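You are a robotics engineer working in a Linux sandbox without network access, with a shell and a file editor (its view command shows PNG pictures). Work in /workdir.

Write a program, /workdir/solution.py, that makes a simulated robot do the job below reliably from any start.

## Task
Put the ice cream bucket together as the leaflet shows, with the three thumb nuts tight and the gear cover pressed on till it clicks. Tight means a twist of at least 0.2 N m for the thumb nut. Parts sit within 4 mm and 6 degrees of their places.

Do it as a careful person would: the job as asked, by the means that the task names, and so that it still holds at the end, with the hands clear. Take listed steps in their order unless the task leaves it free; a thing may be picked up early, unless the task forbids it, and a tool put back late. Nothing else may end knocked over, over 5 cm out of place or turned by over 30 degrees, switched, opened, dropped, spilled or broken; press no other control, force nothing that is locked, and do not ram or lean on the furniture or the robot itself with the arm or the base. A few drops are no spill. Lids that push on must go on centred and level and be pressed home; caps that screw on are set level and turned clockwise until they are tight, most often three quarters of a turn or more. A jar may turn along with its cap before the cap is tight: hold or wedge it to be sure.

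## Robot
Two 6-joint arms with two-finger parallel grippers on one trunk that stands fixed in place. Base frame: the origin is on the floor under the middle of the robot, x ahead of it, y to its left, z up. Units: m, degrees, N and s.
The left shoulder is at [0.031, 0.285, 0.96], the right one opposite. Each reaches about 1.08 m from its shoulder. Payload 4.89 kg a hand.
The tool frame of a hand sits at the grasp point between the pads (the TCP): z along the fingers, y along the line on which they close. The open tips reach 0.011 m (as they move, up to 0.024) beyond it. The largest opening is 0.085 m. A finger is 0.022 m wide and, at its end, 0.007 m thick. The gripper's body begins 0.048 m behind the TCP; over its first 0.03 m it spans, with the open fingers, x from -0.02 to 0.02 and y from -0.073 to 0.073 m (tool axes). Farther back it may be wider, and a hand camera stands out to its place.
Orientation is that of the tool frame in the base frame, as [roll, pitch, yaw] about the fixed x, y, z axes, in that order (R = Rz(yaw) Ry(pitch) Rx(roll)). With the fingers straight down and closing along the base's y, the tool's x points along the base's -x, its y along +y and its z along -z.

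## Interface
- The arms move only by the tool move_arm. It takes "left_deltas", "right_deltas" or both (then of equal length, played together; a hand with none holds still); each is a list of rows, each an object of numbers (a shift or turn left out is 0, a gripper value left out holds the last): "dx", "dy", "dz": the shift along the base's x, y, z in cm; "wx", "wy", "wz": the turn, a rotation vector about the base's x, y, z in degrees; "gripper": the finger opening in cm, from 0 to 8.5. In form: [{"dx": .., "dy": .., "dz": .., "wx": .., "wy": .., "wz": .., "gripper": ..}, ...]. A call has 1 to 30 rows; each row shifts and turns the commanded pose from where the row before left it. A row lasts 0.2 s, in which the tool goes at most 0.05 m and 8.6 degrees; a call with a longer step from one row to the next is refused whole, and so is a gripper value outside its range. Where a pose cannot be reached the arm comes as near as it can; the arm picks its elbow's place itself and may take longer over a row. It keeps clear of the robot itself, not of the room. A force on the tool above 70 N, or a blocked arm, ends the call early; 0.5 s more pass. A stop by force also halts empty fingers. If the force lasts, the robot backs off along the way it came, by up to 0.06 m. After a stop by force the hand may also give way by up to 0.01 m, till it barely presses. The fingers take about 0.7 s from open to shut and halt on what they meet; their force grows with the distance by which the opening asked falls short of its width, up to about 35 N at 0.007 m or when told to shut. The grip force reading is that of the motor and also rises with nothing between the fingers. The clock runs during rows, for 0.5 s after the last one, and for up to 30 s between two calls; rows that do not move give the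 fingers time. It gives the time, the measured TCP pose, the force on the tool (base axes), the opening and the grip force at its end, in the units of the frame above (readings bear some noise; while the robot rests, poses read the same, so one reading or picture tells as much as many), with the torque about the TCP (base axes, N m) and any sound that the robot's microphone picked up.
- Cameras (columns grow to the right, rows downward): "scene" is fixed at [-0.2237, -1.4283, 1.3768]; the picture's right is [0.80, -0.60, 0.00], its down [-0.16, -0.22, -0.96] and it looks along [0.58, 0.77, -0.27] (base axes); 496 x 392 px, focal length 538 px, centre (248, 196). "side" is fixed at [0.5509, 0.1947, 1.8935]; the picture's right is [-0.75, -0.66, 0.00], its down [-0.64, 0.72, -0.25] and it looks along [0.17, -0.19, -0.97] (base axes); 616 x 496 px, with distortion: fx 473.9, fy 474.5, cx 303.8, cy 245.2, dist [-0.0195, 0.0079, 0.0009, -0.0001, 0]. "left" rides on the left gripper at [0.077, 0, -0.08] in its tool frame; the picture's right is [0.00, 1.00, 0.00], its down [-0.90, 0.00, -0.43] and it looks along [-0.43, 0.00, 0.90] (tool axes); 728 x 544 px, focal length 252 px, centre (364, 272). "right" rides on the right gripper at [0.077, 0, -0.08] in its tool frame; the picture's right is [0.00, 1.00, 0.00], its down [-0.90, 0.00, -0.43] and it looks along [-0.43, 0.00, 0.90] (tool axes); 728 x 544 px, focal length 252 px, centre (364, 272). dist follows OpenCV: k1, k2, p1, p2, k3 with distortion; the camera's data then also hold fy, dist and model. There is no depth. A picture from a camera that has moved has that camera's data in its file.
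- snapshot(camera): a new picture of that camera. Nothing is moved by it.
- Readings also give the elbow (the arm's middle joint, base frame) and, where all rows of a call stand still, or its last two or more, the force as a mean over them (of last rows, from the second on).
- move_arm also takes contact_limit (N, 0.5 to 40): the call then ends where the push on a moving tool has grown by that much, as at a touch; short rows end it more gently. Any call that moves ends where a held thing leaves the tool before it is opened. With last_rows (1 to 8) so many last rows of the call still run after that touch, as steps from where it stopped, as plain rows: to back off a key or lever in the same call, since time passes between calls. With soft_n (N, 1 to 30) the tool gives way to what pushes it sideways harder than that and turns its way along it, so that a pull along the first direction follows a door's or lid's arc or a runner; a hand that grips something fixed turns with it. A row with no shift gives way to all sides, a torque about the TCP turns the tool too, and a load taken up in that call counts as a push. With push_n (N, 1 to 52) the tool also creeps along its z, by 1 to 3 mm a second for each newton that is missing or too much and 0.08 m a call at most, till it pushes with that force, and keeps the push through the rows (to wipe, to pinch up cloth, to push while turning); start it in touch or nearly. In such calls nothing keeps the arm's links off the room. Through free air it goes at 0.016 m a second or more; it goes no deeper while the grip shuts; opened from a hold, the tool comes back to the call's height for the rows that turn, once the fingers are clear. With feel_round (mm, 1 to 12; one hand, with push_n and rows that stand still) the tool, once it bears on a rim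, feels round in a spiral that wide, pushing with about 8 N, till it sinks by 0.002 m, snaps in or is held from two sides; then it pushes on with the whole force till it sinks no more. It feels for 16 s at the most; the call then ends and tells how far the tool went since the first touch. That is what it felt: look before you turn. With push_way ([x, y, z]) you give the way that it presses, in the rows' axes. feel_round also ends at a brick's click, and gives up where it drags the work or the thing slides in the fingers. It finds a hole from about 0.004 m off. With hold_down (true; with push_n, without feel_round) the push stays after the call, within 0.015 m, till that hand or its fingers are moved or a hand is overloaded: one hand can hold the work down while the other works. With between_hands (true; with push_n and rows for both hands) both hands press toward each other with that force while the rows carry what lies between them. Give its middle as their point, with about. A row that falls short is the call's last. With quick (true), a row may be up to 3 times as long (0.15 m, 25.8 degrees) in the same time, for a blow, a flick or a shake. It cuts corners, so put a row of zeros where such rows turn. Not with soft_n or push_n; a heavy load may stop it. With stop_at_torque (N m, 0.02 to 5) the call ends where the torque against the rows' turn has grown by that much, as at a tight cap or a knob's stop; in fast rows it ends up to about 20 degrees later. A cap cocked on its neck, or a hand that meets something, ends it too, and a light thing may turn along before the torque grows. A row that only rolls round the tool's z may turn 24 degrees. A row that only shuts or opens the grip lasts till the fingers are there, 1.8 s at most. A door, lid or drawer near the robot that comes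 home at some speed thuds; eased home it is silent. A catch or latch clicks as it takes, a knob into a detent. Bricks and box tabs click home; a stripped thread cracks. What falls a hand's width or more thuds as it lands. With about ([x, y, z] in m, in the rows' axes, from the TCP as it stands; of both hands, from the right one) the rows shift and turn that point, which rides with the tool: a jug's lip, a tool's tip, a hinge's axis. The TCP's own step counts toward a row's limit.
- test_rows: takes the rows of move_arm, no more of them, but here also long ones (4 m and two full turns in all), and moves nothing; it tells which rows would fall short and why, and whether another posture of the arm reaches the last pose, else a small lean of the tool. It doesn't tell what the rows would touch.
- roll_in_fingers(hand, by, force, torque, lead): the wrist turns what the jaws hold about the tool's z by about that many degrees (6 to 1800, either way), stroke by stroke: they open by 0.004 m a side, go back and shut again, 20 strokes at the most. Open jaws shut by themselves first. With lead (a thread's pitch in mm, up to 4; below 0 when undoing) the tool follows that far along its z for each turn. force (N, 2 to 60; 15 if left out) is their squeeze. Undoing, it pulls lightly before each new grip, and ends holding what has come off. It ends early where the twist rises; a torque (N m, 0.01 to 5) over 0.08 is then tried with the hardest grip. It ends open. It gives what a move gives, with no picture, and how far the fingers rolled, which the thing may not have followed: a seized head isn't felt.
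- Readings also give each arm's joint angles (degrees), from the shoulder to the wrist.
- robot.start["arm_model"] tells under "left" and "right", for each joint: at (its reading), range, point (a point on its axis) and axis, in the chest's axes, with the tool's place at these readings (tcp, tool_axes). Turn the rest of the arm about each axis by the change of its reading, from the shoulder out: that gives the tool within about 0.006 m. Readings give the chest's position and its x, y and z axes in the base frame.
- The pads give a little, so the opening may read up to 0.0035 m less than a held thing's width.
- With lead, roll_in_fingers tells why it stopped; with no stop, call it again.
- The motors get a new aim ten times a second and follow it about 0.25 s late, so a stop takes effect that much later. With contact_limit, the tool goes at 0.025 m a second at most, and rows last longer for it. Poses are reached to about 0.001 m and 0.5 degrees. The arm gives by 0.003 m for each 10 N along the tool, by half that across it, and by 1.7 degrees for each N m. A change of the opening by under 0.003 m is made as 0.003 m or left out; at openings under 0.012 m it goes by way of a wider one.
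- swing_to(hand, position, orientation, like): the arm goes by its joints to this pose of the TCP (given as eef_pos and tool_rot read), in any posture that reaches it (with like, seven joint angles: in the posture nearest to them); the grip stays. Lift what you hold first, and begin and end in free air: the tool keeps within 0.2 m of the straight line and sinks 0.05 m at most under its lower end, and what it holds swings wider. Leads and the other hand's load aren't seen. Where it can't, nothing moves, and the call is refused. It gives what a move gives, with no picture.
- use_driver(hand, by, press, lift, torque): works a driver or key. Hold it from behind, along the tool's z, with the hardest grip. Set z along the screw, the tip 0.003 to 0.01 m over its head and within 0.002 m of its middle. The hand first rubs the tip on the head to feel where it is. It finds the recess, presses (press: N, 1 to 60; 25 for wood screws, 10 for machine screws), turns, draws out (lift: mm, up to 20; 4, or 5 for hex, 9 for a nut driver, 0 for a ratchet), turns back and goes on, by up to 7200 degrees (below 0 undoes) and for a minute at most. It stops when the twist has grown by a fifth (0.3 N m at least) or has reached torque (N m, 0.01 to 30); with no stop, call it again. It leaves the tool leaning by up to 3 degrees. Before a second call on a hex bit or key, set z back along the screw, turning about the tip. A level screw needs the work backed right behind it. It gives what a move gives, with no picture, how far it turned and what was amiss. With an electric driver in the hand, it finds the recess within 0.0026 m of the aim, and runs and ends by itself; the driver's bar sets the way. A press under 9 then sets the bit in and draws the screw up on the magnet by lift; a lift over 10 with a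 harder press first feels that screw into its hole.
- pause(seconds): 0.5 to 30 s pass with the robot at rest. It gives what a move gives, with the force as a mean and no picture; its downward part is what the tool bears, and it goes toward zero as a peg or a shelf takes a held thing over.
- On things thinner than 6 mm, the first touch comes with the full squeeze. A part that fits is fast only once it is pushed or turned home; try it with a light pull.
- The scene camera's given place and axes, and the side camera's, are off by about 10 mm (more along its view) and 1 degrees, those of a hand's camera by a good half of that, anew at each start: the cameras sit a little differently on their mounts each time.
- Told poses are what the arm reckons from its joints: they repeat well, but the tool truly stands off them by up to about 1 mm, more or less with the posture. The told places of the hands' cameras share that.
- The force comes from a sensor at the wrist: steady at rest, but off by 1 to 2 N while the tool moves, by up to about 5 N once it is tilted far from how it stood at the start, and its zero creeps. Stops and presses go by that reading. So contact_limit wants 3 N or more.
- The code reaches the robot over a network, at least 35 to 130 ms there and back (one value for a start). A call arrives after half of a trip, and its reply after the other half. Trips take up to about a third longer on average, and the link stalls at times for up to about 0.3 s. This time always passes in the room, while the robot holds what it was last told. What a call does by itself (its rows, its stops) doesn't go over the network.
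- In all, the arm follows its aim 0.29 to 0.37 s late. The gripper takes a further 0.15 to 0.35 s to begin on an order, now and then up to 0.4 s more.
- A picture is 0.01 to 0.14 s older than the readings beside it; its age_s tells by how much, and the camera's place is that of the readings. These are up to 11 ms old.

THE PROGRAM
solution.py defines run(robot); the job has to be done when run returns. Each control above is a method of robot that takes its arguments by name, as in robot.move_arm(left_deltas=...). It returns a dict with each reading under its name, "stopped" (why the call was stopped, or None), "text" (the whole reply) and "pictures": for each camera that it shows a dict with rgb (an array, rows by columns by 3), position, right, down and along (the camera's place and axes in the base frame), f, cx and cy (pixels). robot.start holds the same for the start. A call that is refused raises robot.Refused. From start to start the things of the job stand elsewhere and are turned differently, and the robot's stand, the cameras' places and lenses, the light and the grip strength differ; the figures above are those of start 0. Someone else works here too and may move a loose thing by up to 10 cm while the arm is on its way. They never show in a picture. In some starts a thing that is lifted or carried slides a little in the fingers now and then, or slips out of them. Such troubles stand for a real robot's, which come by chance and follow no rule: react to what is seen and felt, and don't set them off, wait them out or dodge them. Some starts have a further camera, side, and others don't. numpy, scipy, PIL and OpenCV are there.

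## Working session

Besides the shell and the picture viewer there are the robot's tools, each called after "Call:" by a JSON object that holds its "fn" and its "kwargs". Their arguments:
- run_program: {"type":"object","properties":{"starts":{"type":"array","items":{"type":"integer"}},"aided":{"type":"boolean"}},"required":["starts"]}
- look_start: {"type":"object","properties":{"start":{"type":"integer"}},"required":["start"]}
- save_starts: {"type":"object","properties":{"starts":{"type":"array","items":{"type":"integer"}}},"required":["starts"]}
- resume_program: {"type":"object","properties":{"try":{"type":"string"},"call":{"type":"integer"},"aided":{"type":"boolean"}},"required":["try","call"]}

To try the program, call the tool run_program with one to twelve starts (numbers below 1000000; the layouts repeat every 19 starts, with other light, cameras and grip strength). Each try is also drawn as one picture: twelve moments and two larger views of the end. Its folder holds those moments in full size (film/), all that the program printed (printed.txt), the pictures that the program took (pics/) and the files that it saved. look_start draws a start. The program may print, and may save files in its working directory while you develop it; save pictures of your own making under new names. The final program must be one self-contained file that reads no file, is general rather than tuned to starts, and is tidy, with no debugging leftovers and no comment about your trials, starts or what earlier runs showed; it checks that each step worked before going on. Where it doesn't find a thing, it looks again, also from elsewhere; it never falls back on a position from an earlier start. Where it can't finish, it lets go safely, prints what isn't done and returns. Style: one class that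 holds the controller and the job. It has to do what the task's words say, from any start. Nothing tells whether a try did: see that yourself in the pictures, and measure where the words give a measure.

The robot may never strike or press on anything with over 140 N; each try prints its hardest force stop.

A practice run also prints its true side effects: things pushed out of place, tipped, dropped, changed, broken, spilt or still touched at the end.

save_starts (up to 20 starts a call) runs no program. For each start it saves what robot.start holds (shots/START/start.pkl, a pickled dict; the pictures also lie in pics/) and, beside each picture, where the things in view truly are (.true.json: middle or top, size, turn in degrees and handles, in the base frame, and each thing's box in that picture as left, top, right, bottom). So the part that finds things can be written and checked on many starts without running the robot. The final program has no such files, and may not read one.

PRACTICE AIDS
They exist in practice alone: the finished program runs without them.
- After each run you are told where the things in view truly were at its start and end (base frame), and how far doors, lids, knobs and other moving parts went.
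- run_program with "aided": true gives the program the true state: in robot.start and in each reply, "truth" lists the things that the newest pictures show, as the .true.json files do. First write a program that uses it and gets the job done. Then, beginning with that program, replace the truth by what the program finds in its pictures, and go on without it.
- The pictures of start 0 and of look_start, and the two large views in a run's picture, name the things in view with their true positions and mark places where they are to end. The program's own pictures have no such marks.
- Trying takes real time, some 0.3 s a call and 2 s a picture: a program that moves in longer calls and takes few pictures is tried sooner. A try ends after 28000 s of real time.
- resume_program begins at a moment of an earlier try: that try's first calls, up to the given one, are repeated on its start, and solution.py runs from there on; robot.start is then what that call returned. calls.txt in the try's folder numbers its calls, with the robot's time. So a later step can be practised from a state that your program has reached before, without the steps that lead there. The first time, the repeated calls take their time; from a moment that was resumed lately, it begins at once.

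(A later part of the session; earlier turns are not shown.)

View /workdir/pics/m.png

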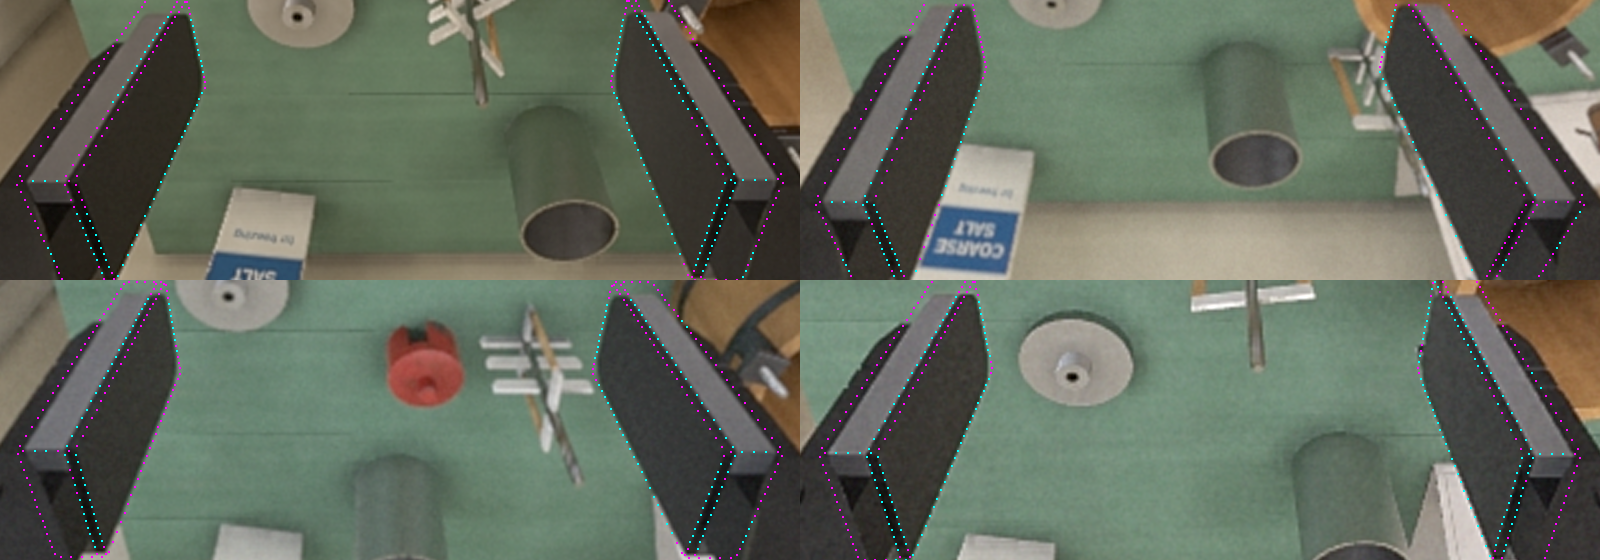

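```bash
cd /workdir; ls; wc -l src/* dev/*.py; cat src/a_geo.py src/b_parts.py
```

```text
dev
pics
runs
shots
solution.py
src
start0
  189 src/a_geo.py
   48 src/b_parts.py
   94 src/c_arm.py
   42 src/d_plan.py
  141 src/e_see.py
  116 dev/ba.py
   89 dev/base.py
    8 dev/crop.py
    9 dev/e1.py
   45 dev/e2.py
   16 dev/e3.py
   29 dev/e4.py
   12 dev/e5.py
   11 dev/e6.py
   25 dev/e7.py
   19 dev/e8.py
   36 dev/e9.py
  170 dev/geo.py
   16 dev/grip.py
   53 dev/lib.py
   26 dev/meas.py
   17 dev/mont.py
   18 dev/ov2.py
   31 dev/overlay.py
  128 dev/probe1.py
   46 dev/shapes0.py
   52 dev/siftcal.py
 1486 total
"""Puts the ice cream bucket together: can, dasher, lid, frame, three nuts, crown gear, crank, cover."""
import math
from functools import lru_cache
from types import SimpleNamespace

import cv2
import numpy as np
from scipy.spatial.transform import Rotation

UP = np.array([0.0, 0.0, 1.0])


# ---------------------------------------------------------------- poses (4 x 4 matrices)

def turn(axis, degrees):
    return Rotation.from_rotvec(np.asarray(axis, float) * degrees, degrees=True).as_matrix()


def pose(place=(0, 0, 0), yaw=0.0, pitch=0.0, roll=0.0):
    out = np.eye(4)
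    out[:3, :3] = Rotation.from_euler('xyz', [roll, pitch, yaw], degrees=True).as_matrix()
    out[:3, 3] = place
    return out


def inverse(a):
    out = np.eye(4)
    out[:3, :3] = a[:3, :3].T
    out[:3, 3] = -a[:3, :3].T @ a[:3, 3]
    return out


def carry(a, points):
    return np.asarray(points, float) @ a[:3, :3].T + a[:3, 3]


def nudged(a, step):
    """The pose shifted by step[:3] and turned about its own origin by step[3:] (rad), in the outer axes."""
    out = a.copy()
    out[:3, 3] += step[:3]
    out[:3, :3] = Rotation.from_rotvec(step[3:]).as_matrix() @ a[:3, :3]
    return out


def difference(a, b):
    """The step that takes pose b to pose a."""
    return np.r_[a[:3, 3] - b[:3, 3], Rotation.from_matrix(a[:3, :3] @ b[:3, :3].T).as_rotvec()]


def yaw_of(a):
    return math.degrees(math.atan2(a[1, 0], a[0, 0]))


def lean_of(a):
    return math.degrees(math.acos(min(1.0, max(-1.0, a[2, 2]))))


def wrap(degrees, period=360.0):
    return (degrees + period / 2) % period - period / 2


def unit(v):
    return v / np.maximum(np.linalg.norm(v, axis=-1, keepdims=True), 1e-12)


# ---------------------------------------------------------------- solids (given in mm)

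def rod(stuff, foot, length, radius, bore=0.0, along='z', yaw=0.0):
    """A cylinder or cone; radius and bore are one value, or one for each end."""
    frame = pose(yaw=yaw) @ pose(np.array(foot) / 1000, pitch=90 * (along == 'x'))
    return SimpleNamespace(stuff=stuff, frame=frame, half=None, length=length / 1000,
                           radius=np.ones(2) * radius / 1000, bore=np.ones(2) * bore / 1000)


def box(stuff, xs, ys, zs, yaw=0.0, roll=0.0):
    spans = np.array([xs, ys, zs]) / 1000
    return SimpleNamespace(stuff=stuff, frame=pose(yaw=yaw) @ pose(spans.mean(1), roll=roll),
                           half=(spans[:, 1] - spans[:, 0]) / 2)


def cone_span(eye, rays, radius, length):
    """Where rays enter and leave an endless cone about z."""
    slope = (radius[1] - radius[0]) / length
    r0, dr = radius[0] + slope * eye[2], slope * rays[:, 2]
    a = rays[:, 0] ** 2 + rays[:, 1] ** 2 - dr ** 2
    a = np.where(abs(a) < 1e-14, 1e-14, a)
    b = rays[:, :2] @ eye[:2] - r0 * dr
    square = b * b - a * (eye[:2] @ eye[:2] - r0 ** 2)
    root = np.sqrt(np.maximum(square, 0))
    t0, t1 = (-b - root) / a, (-b + root) / a
    enter = np.where((a < 0) & (dr < 0), -np.inf, t0)
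    leave = np.where((a < 0) & (dr > 0), np.inf, t1)
    missed = (square < 0) & (a > 0)
    return np.where(missed, np.inf, enter), np.where(missed, -np.inf, leave)


def first_hit(solids, eye, rays):
    """For each ray, the multiple of it at which it first meets a solid, and that solid's index (or -1)."""
    best, which = np.full(len(rays), np.inf), np.full(len(rays), -1)
    for index, solid in enumerate(solids):
        o = (eye - solid.frame[:3, 3]) @ solid.frame[:3, :3]
        d = rays @ solid.frame[:3, :3]
        d = np.where(abs(d) < 1e-12, 1e-12, d)
        if solid.half is not None:
            a, b = (-solid.half - o) / d, (solid.half - o) / d
            enter, leave = np.minimum(a, b).max(1), np.maximum(a, b).min(1)
        else:
            a, b = -o[2] / d[:, 2], (solid.length - o[2]) / d[:, 2]
            enter, leave = cone_span(o, d, solid.radius, solid.length)
            enter, leave = np.maximum(enter, np.minimum(a, b)), np.minimum(leave, np.maximum(a, b))
            if solid.bore[0]:
                a, b = cone_span(o, d, solid.bore, solid.length)
                enter = np.where((a <= enter) & (enter <= b), b, enter)
        hit = (enter < leave) & (enter > 0) & (enter < best)
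        best[hit], which[hit] = enter[hit], index
    return best, which


def distance_to(solids, points):
    """How far each point lies outside the nearest of the solids (below zero: inside)."""
    best = np.full(len(points), np.inf)
    for solid in solids:
        p = (points - solid.frame[:3, 3]) @ solid.frame[:3, :3]
        if solid.half is not None:
            over = abs(p) - solid.half
        else:
            share, r = np.clip(p[:, 2] / solid.length, 0, 1), np.hypot(p[:, 0], p[:, 1])
            radial = r - np.interp(share, [0, 1], solid.radius)
            if solid.bore[0]:
                radial = np.maximum(radial, np.interp(share, [0, 1], solid.bore) - r)
            over = np.c_[radial, abs(p[:, 2] - solid.length / 2) - solid.length / 2]
        best = np.minimum(best, np.linalg.norm(np.maximum(over, 0), axis=1) + np.minimum(over.max(1), 0))
    return best


def stations(length, spacing):
    count = max(1, round(length / spacing))
    return (np.arange(count) + 0.5) / count


def edges_of(solid, spacing, eye=None):
    """Rows of (point, tangent, outward normal) on a solid's sharp edges, or on a rod's outline from an eye."""
    rows = []
    if solid.half is not None:
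        for k in range(3 if eye is None else 0):
            for signs in ((1, 1), (1, -1), (-1, 1), (-1, -1)):
                out = np.insert(np.array(signs, float), k, 0)
                along = np.outer(2 * stations(2 * solid.half[k], spacing) - 1, np.eye(3)[k])
                rows.append(np.broadcast_arrays((out + along) * solid.half, np.eye(3)[k], unit(out)))
    elif eye is None:
        for radii, side in ((solid.radius, 1), (solid.bore, -1)):
            for end in (0, 1) if radii[0] else ():
                angle = 2 * np.pi * stations(max(2 * np.pi * radii[end], 16 * spacing), spacing)
                radial = np.c_[np.cos(angle), np.sin(angle), 0 * angle]
                rows.append((radial * radii[end] + UP * end * solid.length, np.cross(UP, radial),
                             unit(side * radial + (2 * end - 1) * UP)))
    else:
        o = (eye - solid.frame[:3, 3]) @ solid.frame[:3, :3]
        slope = (solid.radius[1] - solid.radius[0]) / solid.length
        cosine = (solid.radius[0] + slope * o[2]) / max(math.hypot(o[0], o[1]), 1e-9)
        for side in (1, -1) if abs(cosine) < 0.95 else ():
            angle = math.atan2(o[1], o[0]) + side * math.acos(cosine)
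            radial = np.array([math.cos(angle), math.sin(angle), 0])
            line = UP + slope * radial
            points = radial * solid.radius[0] + np.outer(stations(solid.length, spacing) * solid.length, line)
            rows.append(np.broadcast_arrays(points, unit(line), radial))
    if not rows:
        return np.zeros((0, 3, 3))
    rows = np.concatenate([np.stack(row, 1) for row in rows]) @ solid.frame[:3, :3].T
    rows[:, 0] += solid.frame[:3, 3]
    return rows


def skin_of(solids, spacing):
    """Points all over the solids' surfaces."""
    points = []
    for solid in solids:
        if solid.half is not None:
            steps = [np.linspace(-1, 1, 2 + int(2 * half / spacing)) for half in solid.half]
            grid = np.stack(np.meshgrid(*steps), -1).reshape(-1, 3)
            own = grid[abs(grid).max(1) == 1] * solid.half
        else:
            angle, share = np.meshgrid(2 * np.pi * stations(2 * np.pi * solid.radius.max() + 4 * spacing, spacing),
                                       np.linspace(0, 1, 2 + int(solid.length / spacing)))
            radius = np.interp(share, [0, 1], solid.radius)
            own = np.stack([radius * np.cos(angle), radius * np.sin(angle), share * solid.length], -1).reshape(-1, 3)
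        points.append(carry(solid.frame, own))
    points = np.concatenate(points)
    return points[distance_to(solids, points) > -0.0005]


# ---------------------------------------------------------------- the parts, each about the middle of its foot

STUDS = (75.0, 180.0, -75.0)
STUD_CIRCLE = 113.0


def part_solids():
    def wall(z):
        return 88.2 + 12 * np.array(z) / 140

    bucket = [rod('wood', (0, 0, 0), 140, (87.7, 99.7), (76.5, 88.5)), rod('wood', (0, 0, 0), 12, 78),
              rod('seat', (0, 0, 12), 14, 79, 51)]
    bucket += [rod('iron', (0, 0, z), 13.5, wall([z, z + 13.5]), wall([z, z + 13.5]) - 1) for z in (17, 98.8)]
    frame = [rod('red', (0, 0, 0), 11.2, 37, 5.9), rod('red', (0, 0, 11.2), 6.3, 31.5, 27.4),
             box('red', (35, 113.7), (-10.6, 10.6), (0, 10))]
    for yaw in STUDS:
        bucket += [box('iron', (99, 125), (-13, 13), (138, 146), yaw),
                   rod('steel', (STUD_CIRCLE, 0, 146), 28.5, 2.7, yaw=yaw)]
        frame += [box('red', (35, 106), (-9.7, 9.7), (0, 10), yaw), rod('red', (STUD_CIRCLE, 0, 0), 11.4, 12, 3.7, yaw=yaw)]
    rest = [box('wood', (-51, 51), (-40, 40), (0, 14.5))]
    for solids, stuff, foot, seat, places in ((frame, 'red', 10, 31.2, (46, 110)), (rest, 'wood', 14.5, 90.1, (-25.3, 38.7))):
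        for x in places:
            solids.append(box(stuff, (x - 3.8, x + 3.8), (-11, 11), (foot, seat)))
            solids += [box(stuff, (x - 3.8, x + 3.8), ys, (seat, seat + 13.3)) for ys in ((-11, -5.4), (5.4, 11))]
    dasher = [rod('shiny', (0, 0, 0), 163, 4.9)]
    dasher += [box('steel', (-43.6, 43.6), (-2, 2), zs) for zs in ((0, 11.7), (87.8, 99.6))]
    dasher += [box('wood', (34, 43.6), (-1.5, 1.5), (11.7, 87.8), yaw) for yaw in (0, 180)]
    dasher += [box('steel', (-2, 2), (-43.6, 43.6), (z - 4.7, z + 4.7)) for z in (17, 42, 67)]
    crank = [rod('brass', (14.1, 0, 0), 11.1, 13.5, along='x'), rod('steel', (25.2, 0, 0), 105.6, 3.9, along='x'),
             rod('steel', (100.5, 0, 0), 4, 7.3, along='x'), rod('steel', (115.5, 0, 0), 4, 7.3, along='x'),
             box('shiny', (130.8, 135.8), (-6.2, 6.2), (-76.9, 6.9)),
             rod('brown', (135.8, 0, -69.5), 20.2, (6.8, 9.7), along='x'), rod('brown', (156, 0, -69.5), 27.8, 9.7, along='x'),
             rod('brown', (183.8, 0, -69.5), 7.2, (9.7, 6.6), along='x')]
    pads = [box('hand', (-11, 11), ys, (-28.8, 8.7), yaw) for ys in ((42, 43.4), (43.4, 49.5)) for yaw in (0, 180)]
    return dict(pads=pads, bucket=bucket, frame=frame, rest=rest, dasher=dasher, crank=crank,
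                can=[rod('shiny', (0, 0, 0), 114.7, 48, 45.2), rod('steel', (0, 0, 0), 3, 45.2)],
                lid=[rod('steel', (0, 0, 0), 12.7, 52.3, 5.6), rod('steel', (0, 0, 12.7), 16, 14.9, 5.6)],
                nut=[rod('brass', (0, 0, 0), 17, 13.4, 2.8)],
                gear=[rod('brass', (0, 0, 0), 6.9, 26, 5.1), rod('brass', (0, 0, 6.9), 14.7, 10.4, 5.1)],
                cover=[rod('red', (0, 0, 0), 44.6, 35.7), rod('red', (0, 0, 44.6), 19, 8.9)])


SOLIDS = part_solids()
SKINS = {kind: skin_of(solids, 0.007) for kind, solids in SOLIDS.items()}
BOUNDS = {kind: (skin.min(0), skin.max(0)) for kind, skin in SKINS.items()}
HULLS = {kind: box('', *(1000 * np.array(bounds).T + (-1, 1))) for kind, bounds in BOUNDS.items()}
```

```bash
cd /workdir; cat src/c_arm.py src/d_plan.py src/e_see.py
```

```text
# ---------------------------------------------------------------- the arms and hands

HANDS = ('left', 'right')
DOWN = pose(pitch=180)
SHOULDER = np.array([0.06, 0.42, 0.96])
UPPER_ARM, FOREARM, SIDE_STEP, WRIST_LINK, HAND_LENGTH = 0.425, 0.392, 0.134, 0.1, 0.242
JOINT_RANGES = np.array([[-170, 170], [-95, 112], [2, 164], [-66, 273], [-170, 170], [-175, 175]])
FULL_STRETCH = 0.812
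WIDEST = 0.085


def cross(a, b):
    return np.array([a[1] * b[2] - a[2] * b[1], a[2] * b[0] - a[0] * b[2], a[0] * b[1] - a[1] * b[0]])


def mirror(hand):
    return np.array([1.0, 1.0 if hand == 'left' else -1.0, 1.0])


def posture(hand, tool):
    """The elbow-up posture for a tool pose: joint angles, stretch, and points along wrist and forearm."""
    flip = mirror(hand)
    x, z = tool[:3, 0] * flip, tool[:3, 2] * flip
    wrist = tool[:3, 3] * flip - HAND_LENGTH * z - SHOULDER
    heading = math.atan2(wrist[1], wrist[0]) + math.asin(min(1.0, SIDE_STEP / math.hypot(wrist[0], wrist[1])))
    ahead = np.array([math.cos(heading), math.sin(heading), 0])
    aside = cross(ahead, UP)
    link = unit(cross(aside, z))
    joint = wrist - WRIST_LINK * link
    stretch = math.hypot(joint @ ahead, joint[2])
    elbow = math.acos(min(1.0, (stretch ** 2 - UPPER_ARM ** 2 - FOREARM ** 2) / (2 * UPPER_ARM * FOREARM)))
    lift = math.atan2(joint @ ahead, joint[2]) - math.atan2(FOREARM * math.sin(elbow), UPPER_ARM + FOREARM * math.cos(elbow))
    angles = np.degrees([-heading, lift, elbow, lift + elbow + math.atan2(link[2], link @ ahead),
                         math.acos(min(1.0, max(-1.0, z @ aside))), math.atan2(x @ cross(z, link), -x @ link)])
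    knee, end = UPPER_ARM * (ahead * math.sin(lift) + UP * math.cos(lift)), joint - SIDE_STEP * aside
    balls = [wrist, wrist + 0.05 * z, (wrist + joint) / 2, joint, (joint + end) / 2]
    balls += [end + share * (knee - end) for share in (0, 0.15, 0.3, 0.45, 0.6)]
    within = (angles > JOINT_RANGES[:, 0] + 3).all() and (angles < JOINT_RANGES[:, 1] - 3).all()
    return SimpleNamespace(angles=angles, stretch=stretch, balls=(np.array(balls) + SHOULDER) * flip,
                           reached=within and stretch <= FULL_STRETCH and 25 < angles[4] < 155)


def drawn_in(hand, tool):
    """The pose, drawn toward the shoulder as far as is needed to reach it."""
    for _ in range(6):
        beyond = posture(hand, tool).stretch - FULL_STRETCH
        if beyond <= 0:
            break
        tool = pose(unit((SHOULDER * mirror(hand) - tool[:3, 3]) * (1, 1, 0)) * (beyond + 0.002)) @ tool
    return tool


def raised(a, height):
    return pose(UP * height) @ a


def glide(a, b, pace=0.045, long_way=False):
    """Poses from a (left out) to b, a row apart, that turn about the vertical as far as they can."""
    change = b[:3, :3] @ a[:3, :3].T
    yaw = math.degrees(math.atan2(change[1, 0] - change[0, 1], change[0, 0] + change[1, 1]))
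    yaw -= math.copysign(360, yaw) * long_way
    step = difference(b, a)
    step[3:] = Rotation.from_matrix(turn(UP, -yaw) @ change).as_rotvec()
    count = max(1, math.ceil(np.linalg.norm(step[:3]) / pace), math.ceil(math.hypot(yaw, math.degrees(np.linalg.norm(step[3:]))) / 7.5))
    return [nudged(nudged(a, share * step), np.r_[0, 0, 0, 0, 0, math.radians(share * yaw)])
            for share in np.arange(1, count + 1) / count]


def tip_reach(gap):
    """How far the finger tips stand beyond the TCP at this opening."""
    return 0.024 - 0.0571 * (1 - math.sqrt(1 - (gap / 0.1142 - 0.103) ** 2))


def finger_solids(gap):
    """Pads, fingers, links and palm of a gripper, in its tool frame."""
    y, tip = gap * 500, tip_reach(gap) * 1000
    solids = []
    for yaw in (0, 180):
        solids += [box('hand', (-11, 11), (y, y + 7), (tip - 37.5, tip), yaw),
                   box('hand', (-8, 8), (y + 7, y + 13), (tip - 42, tip - 8), yaw),
                   box('hand', (-14, 14), (0.8 * y, y + 17), (-60, tip - 37), yaw),
                   box('hand', (-14, 14), (y + 17, y + 33), (-60, tip - 43), yaw),
                   box('hand', (-14, 14), (y, min(y + 48, 74)), (-70, tip - 57), yaw)]
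    return solids + [box('hand', (-20, 20), (-68, 68), (-120, -48))]


@lru_cache(maxsize=None)
def hand_skin(gap_mm):
    """Points all over a hand with its camera."""
    bulk = [rod('hand', (0, 0, -190), 110, 42), box('hand', (58, 112), (-25, 25), (-125, -70)),
            box('hand', (30, 90), (-10, 10), (-150, -100))]
    return np.r_[skin_of(finger_solids(gap_mm / 1000), 0.009), skin_of(bulk, 0.015)]


# ---------------------------------------------------------------- how each part is held, and where it belongs

TABLE = 0.74
ROUND = tuple(range(0, 360, 15))


def handling(seat, rise, low, width, opening, spots, round_part=True, most_tilt=60):
    """seat: height of its origin in the bucket; rise: how far it is let down into its place; low: height of
    the pads' lowest corner; spots: (x, y, yaw) of the grips.  All in mm and degrees."""
    return SimpleNamespace(seat=seat / 1000, rise=rise / 1000, low=low / 1000, width=width / 1000,
                           opening=opening / 1000, spots=spots, round=round_part, most_tilt=most_tilt)


def on_wall(radius):
    return [(*(turn(UP, yaw) @ (0, side * radius, 0))[:2], yaw) for yaw in ROUND for side in (1, -1)]


CENTRED = [(0, 0, yaw) for yaw in ROUND]
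PARTS = dict(
    bucket=handling(0, 0, 112, 13, 36, on_wall(93), round_part=False, most_tilt=40),
    can=handling(15.5, 128, 90, 5, 26, on_wall(46.6)),
    dasher=handling(20, 112, 132, 10, 36, CENTRED),
    lid=handling(120.5, 61, 14.5, 30, 52, CENTRED),
    frame=handling(152, 32, 1.5, 74, 85, [(0, 0, yaw) for yaw in (52.5, 232.5, -52.5, 127.5)], round_part=False),
    nut=handling(163.4, 12, 5, 25, 46, CENTRED),
    gear=handling(163.7, 21, 11, 21, 42, CENTRED),
    crank=handling(187, 16, -9, 8, 30, [(x, 0, yaw) for x in (78, 68, 88) for yaw in (0, 180)], round_part=False),
    cover=handling(163.2, 38, 22, 71, 85, CENTRED, round_part=False))


@lru_cache(maxsize=None)
def grips_of(kind):
    """Tool poses in a part's own frame, each with its tilt about the closing line."""
    part, grips = PARTS[kind], []
    for tilt in range(-part.most_tilt, part.most_tilt + 1, 10):
        height = part.low + 0.008 * math.cos(math.radians(tilt)) + 0.011 * abs(math.sin(math.radians(tilt)))
        for x, y, yaw in part.spots:
            grip = pose((x / 1000, y / 1000, height), yaw, 180 + tilt) @ pose(UP * (0.008 - tip_reach(part.width)))
            grips.append((grip, tilt))
    return grips


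# ---------------------------------------------------------------- pictures

MIX = np.array([[0.35, 0.35, 0.35], [1, -1, 0], [0.3, 0.3, -0.6]], np.float32)


def told_camera(picture):
    camera = pose(picture['position'])
    camera[:3, :3] = Rotation.from_matrix(np.c_[picture['right'], picture['down'], picture['along']]).as_matrix()
    return camera


def make_view(picture, hand, tool, gap, lens):
    """A hand camera's picture with the tool's pose; lens holds the camera's told and measured mount."""
    rgb, centre = np.asarray(picture['rgb'], np.uint8), np.array([picture['cx'], picture['cy']]) - 0.5
    if picture.get('dist') is not None:
        matrix = np.array([[picture['f'], 0, centre[0]], [0, picture.get('fy', picture['f']), centre[1]], [0, 0, 1]])
        rgb = cv2.undistort(rgb, matrix, np.array(picture['dist'], float), None, matrix[:, :] * 1.0)
    tool = tool.copy()
    tool[:3, :3] = told_camera(picture)[:3, :3] @ lens.told[:3, :3].T
    image = cv2.GaussianBlur(rgb.astype(np.float32) @ MIX.T, (0, 0), 0.6)
    return SimpleNamespace(hand=hand, tool=tool, gap=gap, lens=lens, rgb=rgb, focal=picture['f'], centre=centre,
                           image=image * np.float32(110 / np.percentile(image[::4, ::4, 0], 65)), ridges=None, clear=None)


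def camera_of(view):
    return view.tool @ view.lens.mount


def pixels(view, seen):
    """Where points given in the camera's frame show in the picture."""
    return seen[..., :2] / np.maximum(seen[..., 2:], 0.005) * view.focal + view.centre


def clear_of_hand(view):
    """A mask of the picture without its border and the hand's own fingers."""
    if view.clear is None:
        view.clear = np.zeros(view.rgb.shape[:2], np.uint8)
        view.clear[4:-4, 4:-4] = 1
        for solid in finger_solids(view.gap):
            seen = carry(inverse(view.lens.mount), skin_of([solid], 0.012))
            hull = cv2.convexHull(np.round(pixels(view, seen[seen[:, 2] > 0.01])).astype(np.int32))
            cv2.fillConvexPoly(view.clear, hull, 0)
        view.clear = cv2.erode(view.clear, np.ones((5, 5), np.uint8))
    return view.clear


def read_at(image, uv):
    """The image's values at the nearest pixels; the border stands for all that lies outside."""
    at = np.clip(uv + 0.5, 0, [image.shape[1] - 1, image.shape[0] - 1]).astype(int)
    return image[at[..., 1], at[..., 0]]


@lru_cache(maxsize=None)
def sharp_edges(kind, spacing):
    edges = np.concatenate([edges_of(solid, spacing) for solid in SOLIDS[kind]])
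    return edges[distance_to(SOLIDS[kind], edges[:, 0] + 0.0004 * edges[:, 2]) > 0.00012]


def outline(view, kind, place, others=()):
    """Rows of (point, tangent), in a part's own frame, of the edges that the view shows of it."""
    camera = camera_of(view)
    eye = carry(inverse(place), camera[:3, 3])
    distance = np.linalg.norm(eye - np.mean(BOUNDS[kind], axis=0))
    spacing = 0.0015 if distance < 0.13 else 0.003 if distance < 0.28 else 0.005
    flanks = np.concatenate([edges_of(solid, spacing, eye) for solid in SOLIDS[kind]])
    flanks = flanks[distance_to(SOLIDS[kind], flanks[:, 0] + 0.0004 * flanks[:, 2]) > 0.00012]
    edges = np.concatenate([sharp_edges(kind, spacing), flanks])
    if kind != 'pads':
        edges = edges[read_at(clear_of_hand(view), pixels(view, carry(inverse(camera) @ place, edges[:, 0]))) > 0]
    edges = edges[first_hit(SOLIDS[kind], eye, edges[:, 0] + 0.0004 * edges[:, 2] - eye)[0] > 1]
    for other in others:
        eye = carry(inverse(other.pose), camera[:3, 3])
        rays = carry(inverse(other.pose) @ place, edges[:, 0] + 0.0004 * edges[:, 2]) - eye
        if (first_hit([HULLS[other.kind]], eye, rays)[0] < 1).any() or distance_to([HULLS[other.kind]], eye[None])[0] < 0:
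            edges = edges[first_hit(SOLIDS[other.kind], eye, rays)[0] > 0.995]
    return edges[:, :2]


def in_picture(view, edges, placing):
    """The edges' points in the camera's frame, their pixels and their normals in the picture."""
    seen = carry(placing, edges[:, 0])
    uv = pixels(view, seen)
    along = unit(pixels(view, carry(placing, edges[:, 0] + 1e-4 * edges[:, 1])) - uv)
    return seen, uv, along[:, ::-1] * (1, -1)


def nearest_edge(view, uv, normals, width):
    """For each pixel, how far along its normal the likeliest edge within the width lies, and its strength."""
    steps = np.arange(-width - 1, width + 1.01, 0.5)
    lines = []
    for side in (-0.7, 0.7):
        at = ((uv + side * normals[:, ::-1] * (1, -1))[:, None] + steps[:, None] * normals[:, None]).astype(np.float32)
        lines.append(cv2.remap(view.image, at[..., 0], at[..., 1], cv2.INTER_CUBIC, borderMode=cv2.BORDER_REPLICATE))
    middle = (lines[0] + lines[1]) / 2
    across = np.linalg.norm(middle[:, 2:] - middle[:, :-2], axis=2)
    along = np.linalg.norm(lines[0] - lines[1], axis=2)[:, 2:-2] / 1.4
    peak, steps = across[:, 1:-1], steps[2:-2]
    merit = peak / (peak + 12) * np.exp(-(steps / width) ** 2)
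    merit *= (peak >= across[:, :-2]) & (peak > across[:, 2:]) & (peak > 1.4 * along)
    row, best = np.arange(len(uv)), merit.argmax(1)
    before, top, after = (across[row, best + k] for k in range(3))
    return steps[best] + 0.25 * (before - after) / np.minimum(before - 2 * top + after, -1e-6), top * (merit.max(1) > 0)


def pulls(view, edges, place, width):
    """How the picture's edges pull on a part's pose and on the camera's mount: slopes, offsets and weights."""
    camera = camera_of(view)
    seen, uv, normals = in_picture(view, edges, inverse(camera) @ place)
    offsets, strength = nearest_edge(view, uv, normals, width)
    weights = (strength > 3) * strength / (strength + 10) / (1 + (offsets / (0.35 * width)) ** 2) ** 2
    slope = np.c_[normals, -(normals * seen[:, :2]).sum(1) / seen[:, 2]] * view.focal / seen[:, 2:]
    points, slope = carry(camera, seen), slope @ camera[:3, :3].T
    on_part = np.c_[slope, np.cross(points - place[:3, 3], slope)]
    on_mount = -np.c_[slope @ view.tool[:3, :3], np.cross(points - camera[:3, 3], slope) @ view.tool[:3, :3]]
    return SimpleNamespace(on_part=on_part, on_mount=on_mount, offsets=offsets, weights=weights,
                           met=(strength > 5) & (abs(offsets) < 0.9))


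def ridges_of(view):
    """Maps of edge strength, one for each of eight directions of the normal, widened by about a pixel."""
    if view.ridges is None:
        gx, gy = (cv2.Sobel(view.image, -1, k, 1 - k, scale=1 / 8) for k in (1, 0))
        xx, xy, yy = (cv2.transform(product, np.ones((1, 3))) for product in (gx * gx, gx * gy, gy * gy))
        maps = []
        for angle in np.arange(8) * np.pi / 4:
            lead = np.sqrt(np.maximum((xx - yy) * math.cos(angle) + 2 * xy * math.sin(angle), 0))
            maps.append(cv2.GaussianBlur(255 * np.maximum(lead - 2, 0) / (lead + 8), (0, 0), 1.0).astype(np.uint8))
        view.ridges = np.stack(maps, -1)
    return view.ridges


def edge_support(view, edges, placings):
    """For each placing of a part in the camera's frame, how well the picture's edges bear its outline out."""
    edges = edges[::1 + len(edges) // 160]
    normals = in_picture(view, edges, placings[len(placings) // 2])[2]
    bins = np.round(np.arctan2(normals[:, 1], normals[:, 0]) * 8 / np.pi).astype(int) % 8
    uv = pixels(view, edges[:, 0] @ placings[:, :3, :3].transpose(0, 2, 1) + placings[:, None, :3, 3])
    at = np.clip(uv + 0.5, 0, np.array(view.rgb.shape[1::-1]) - 1).astype(int)
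    return ridges_of(view)[at[..., 1], at[..., 0], bins].mean(1) / 255
```

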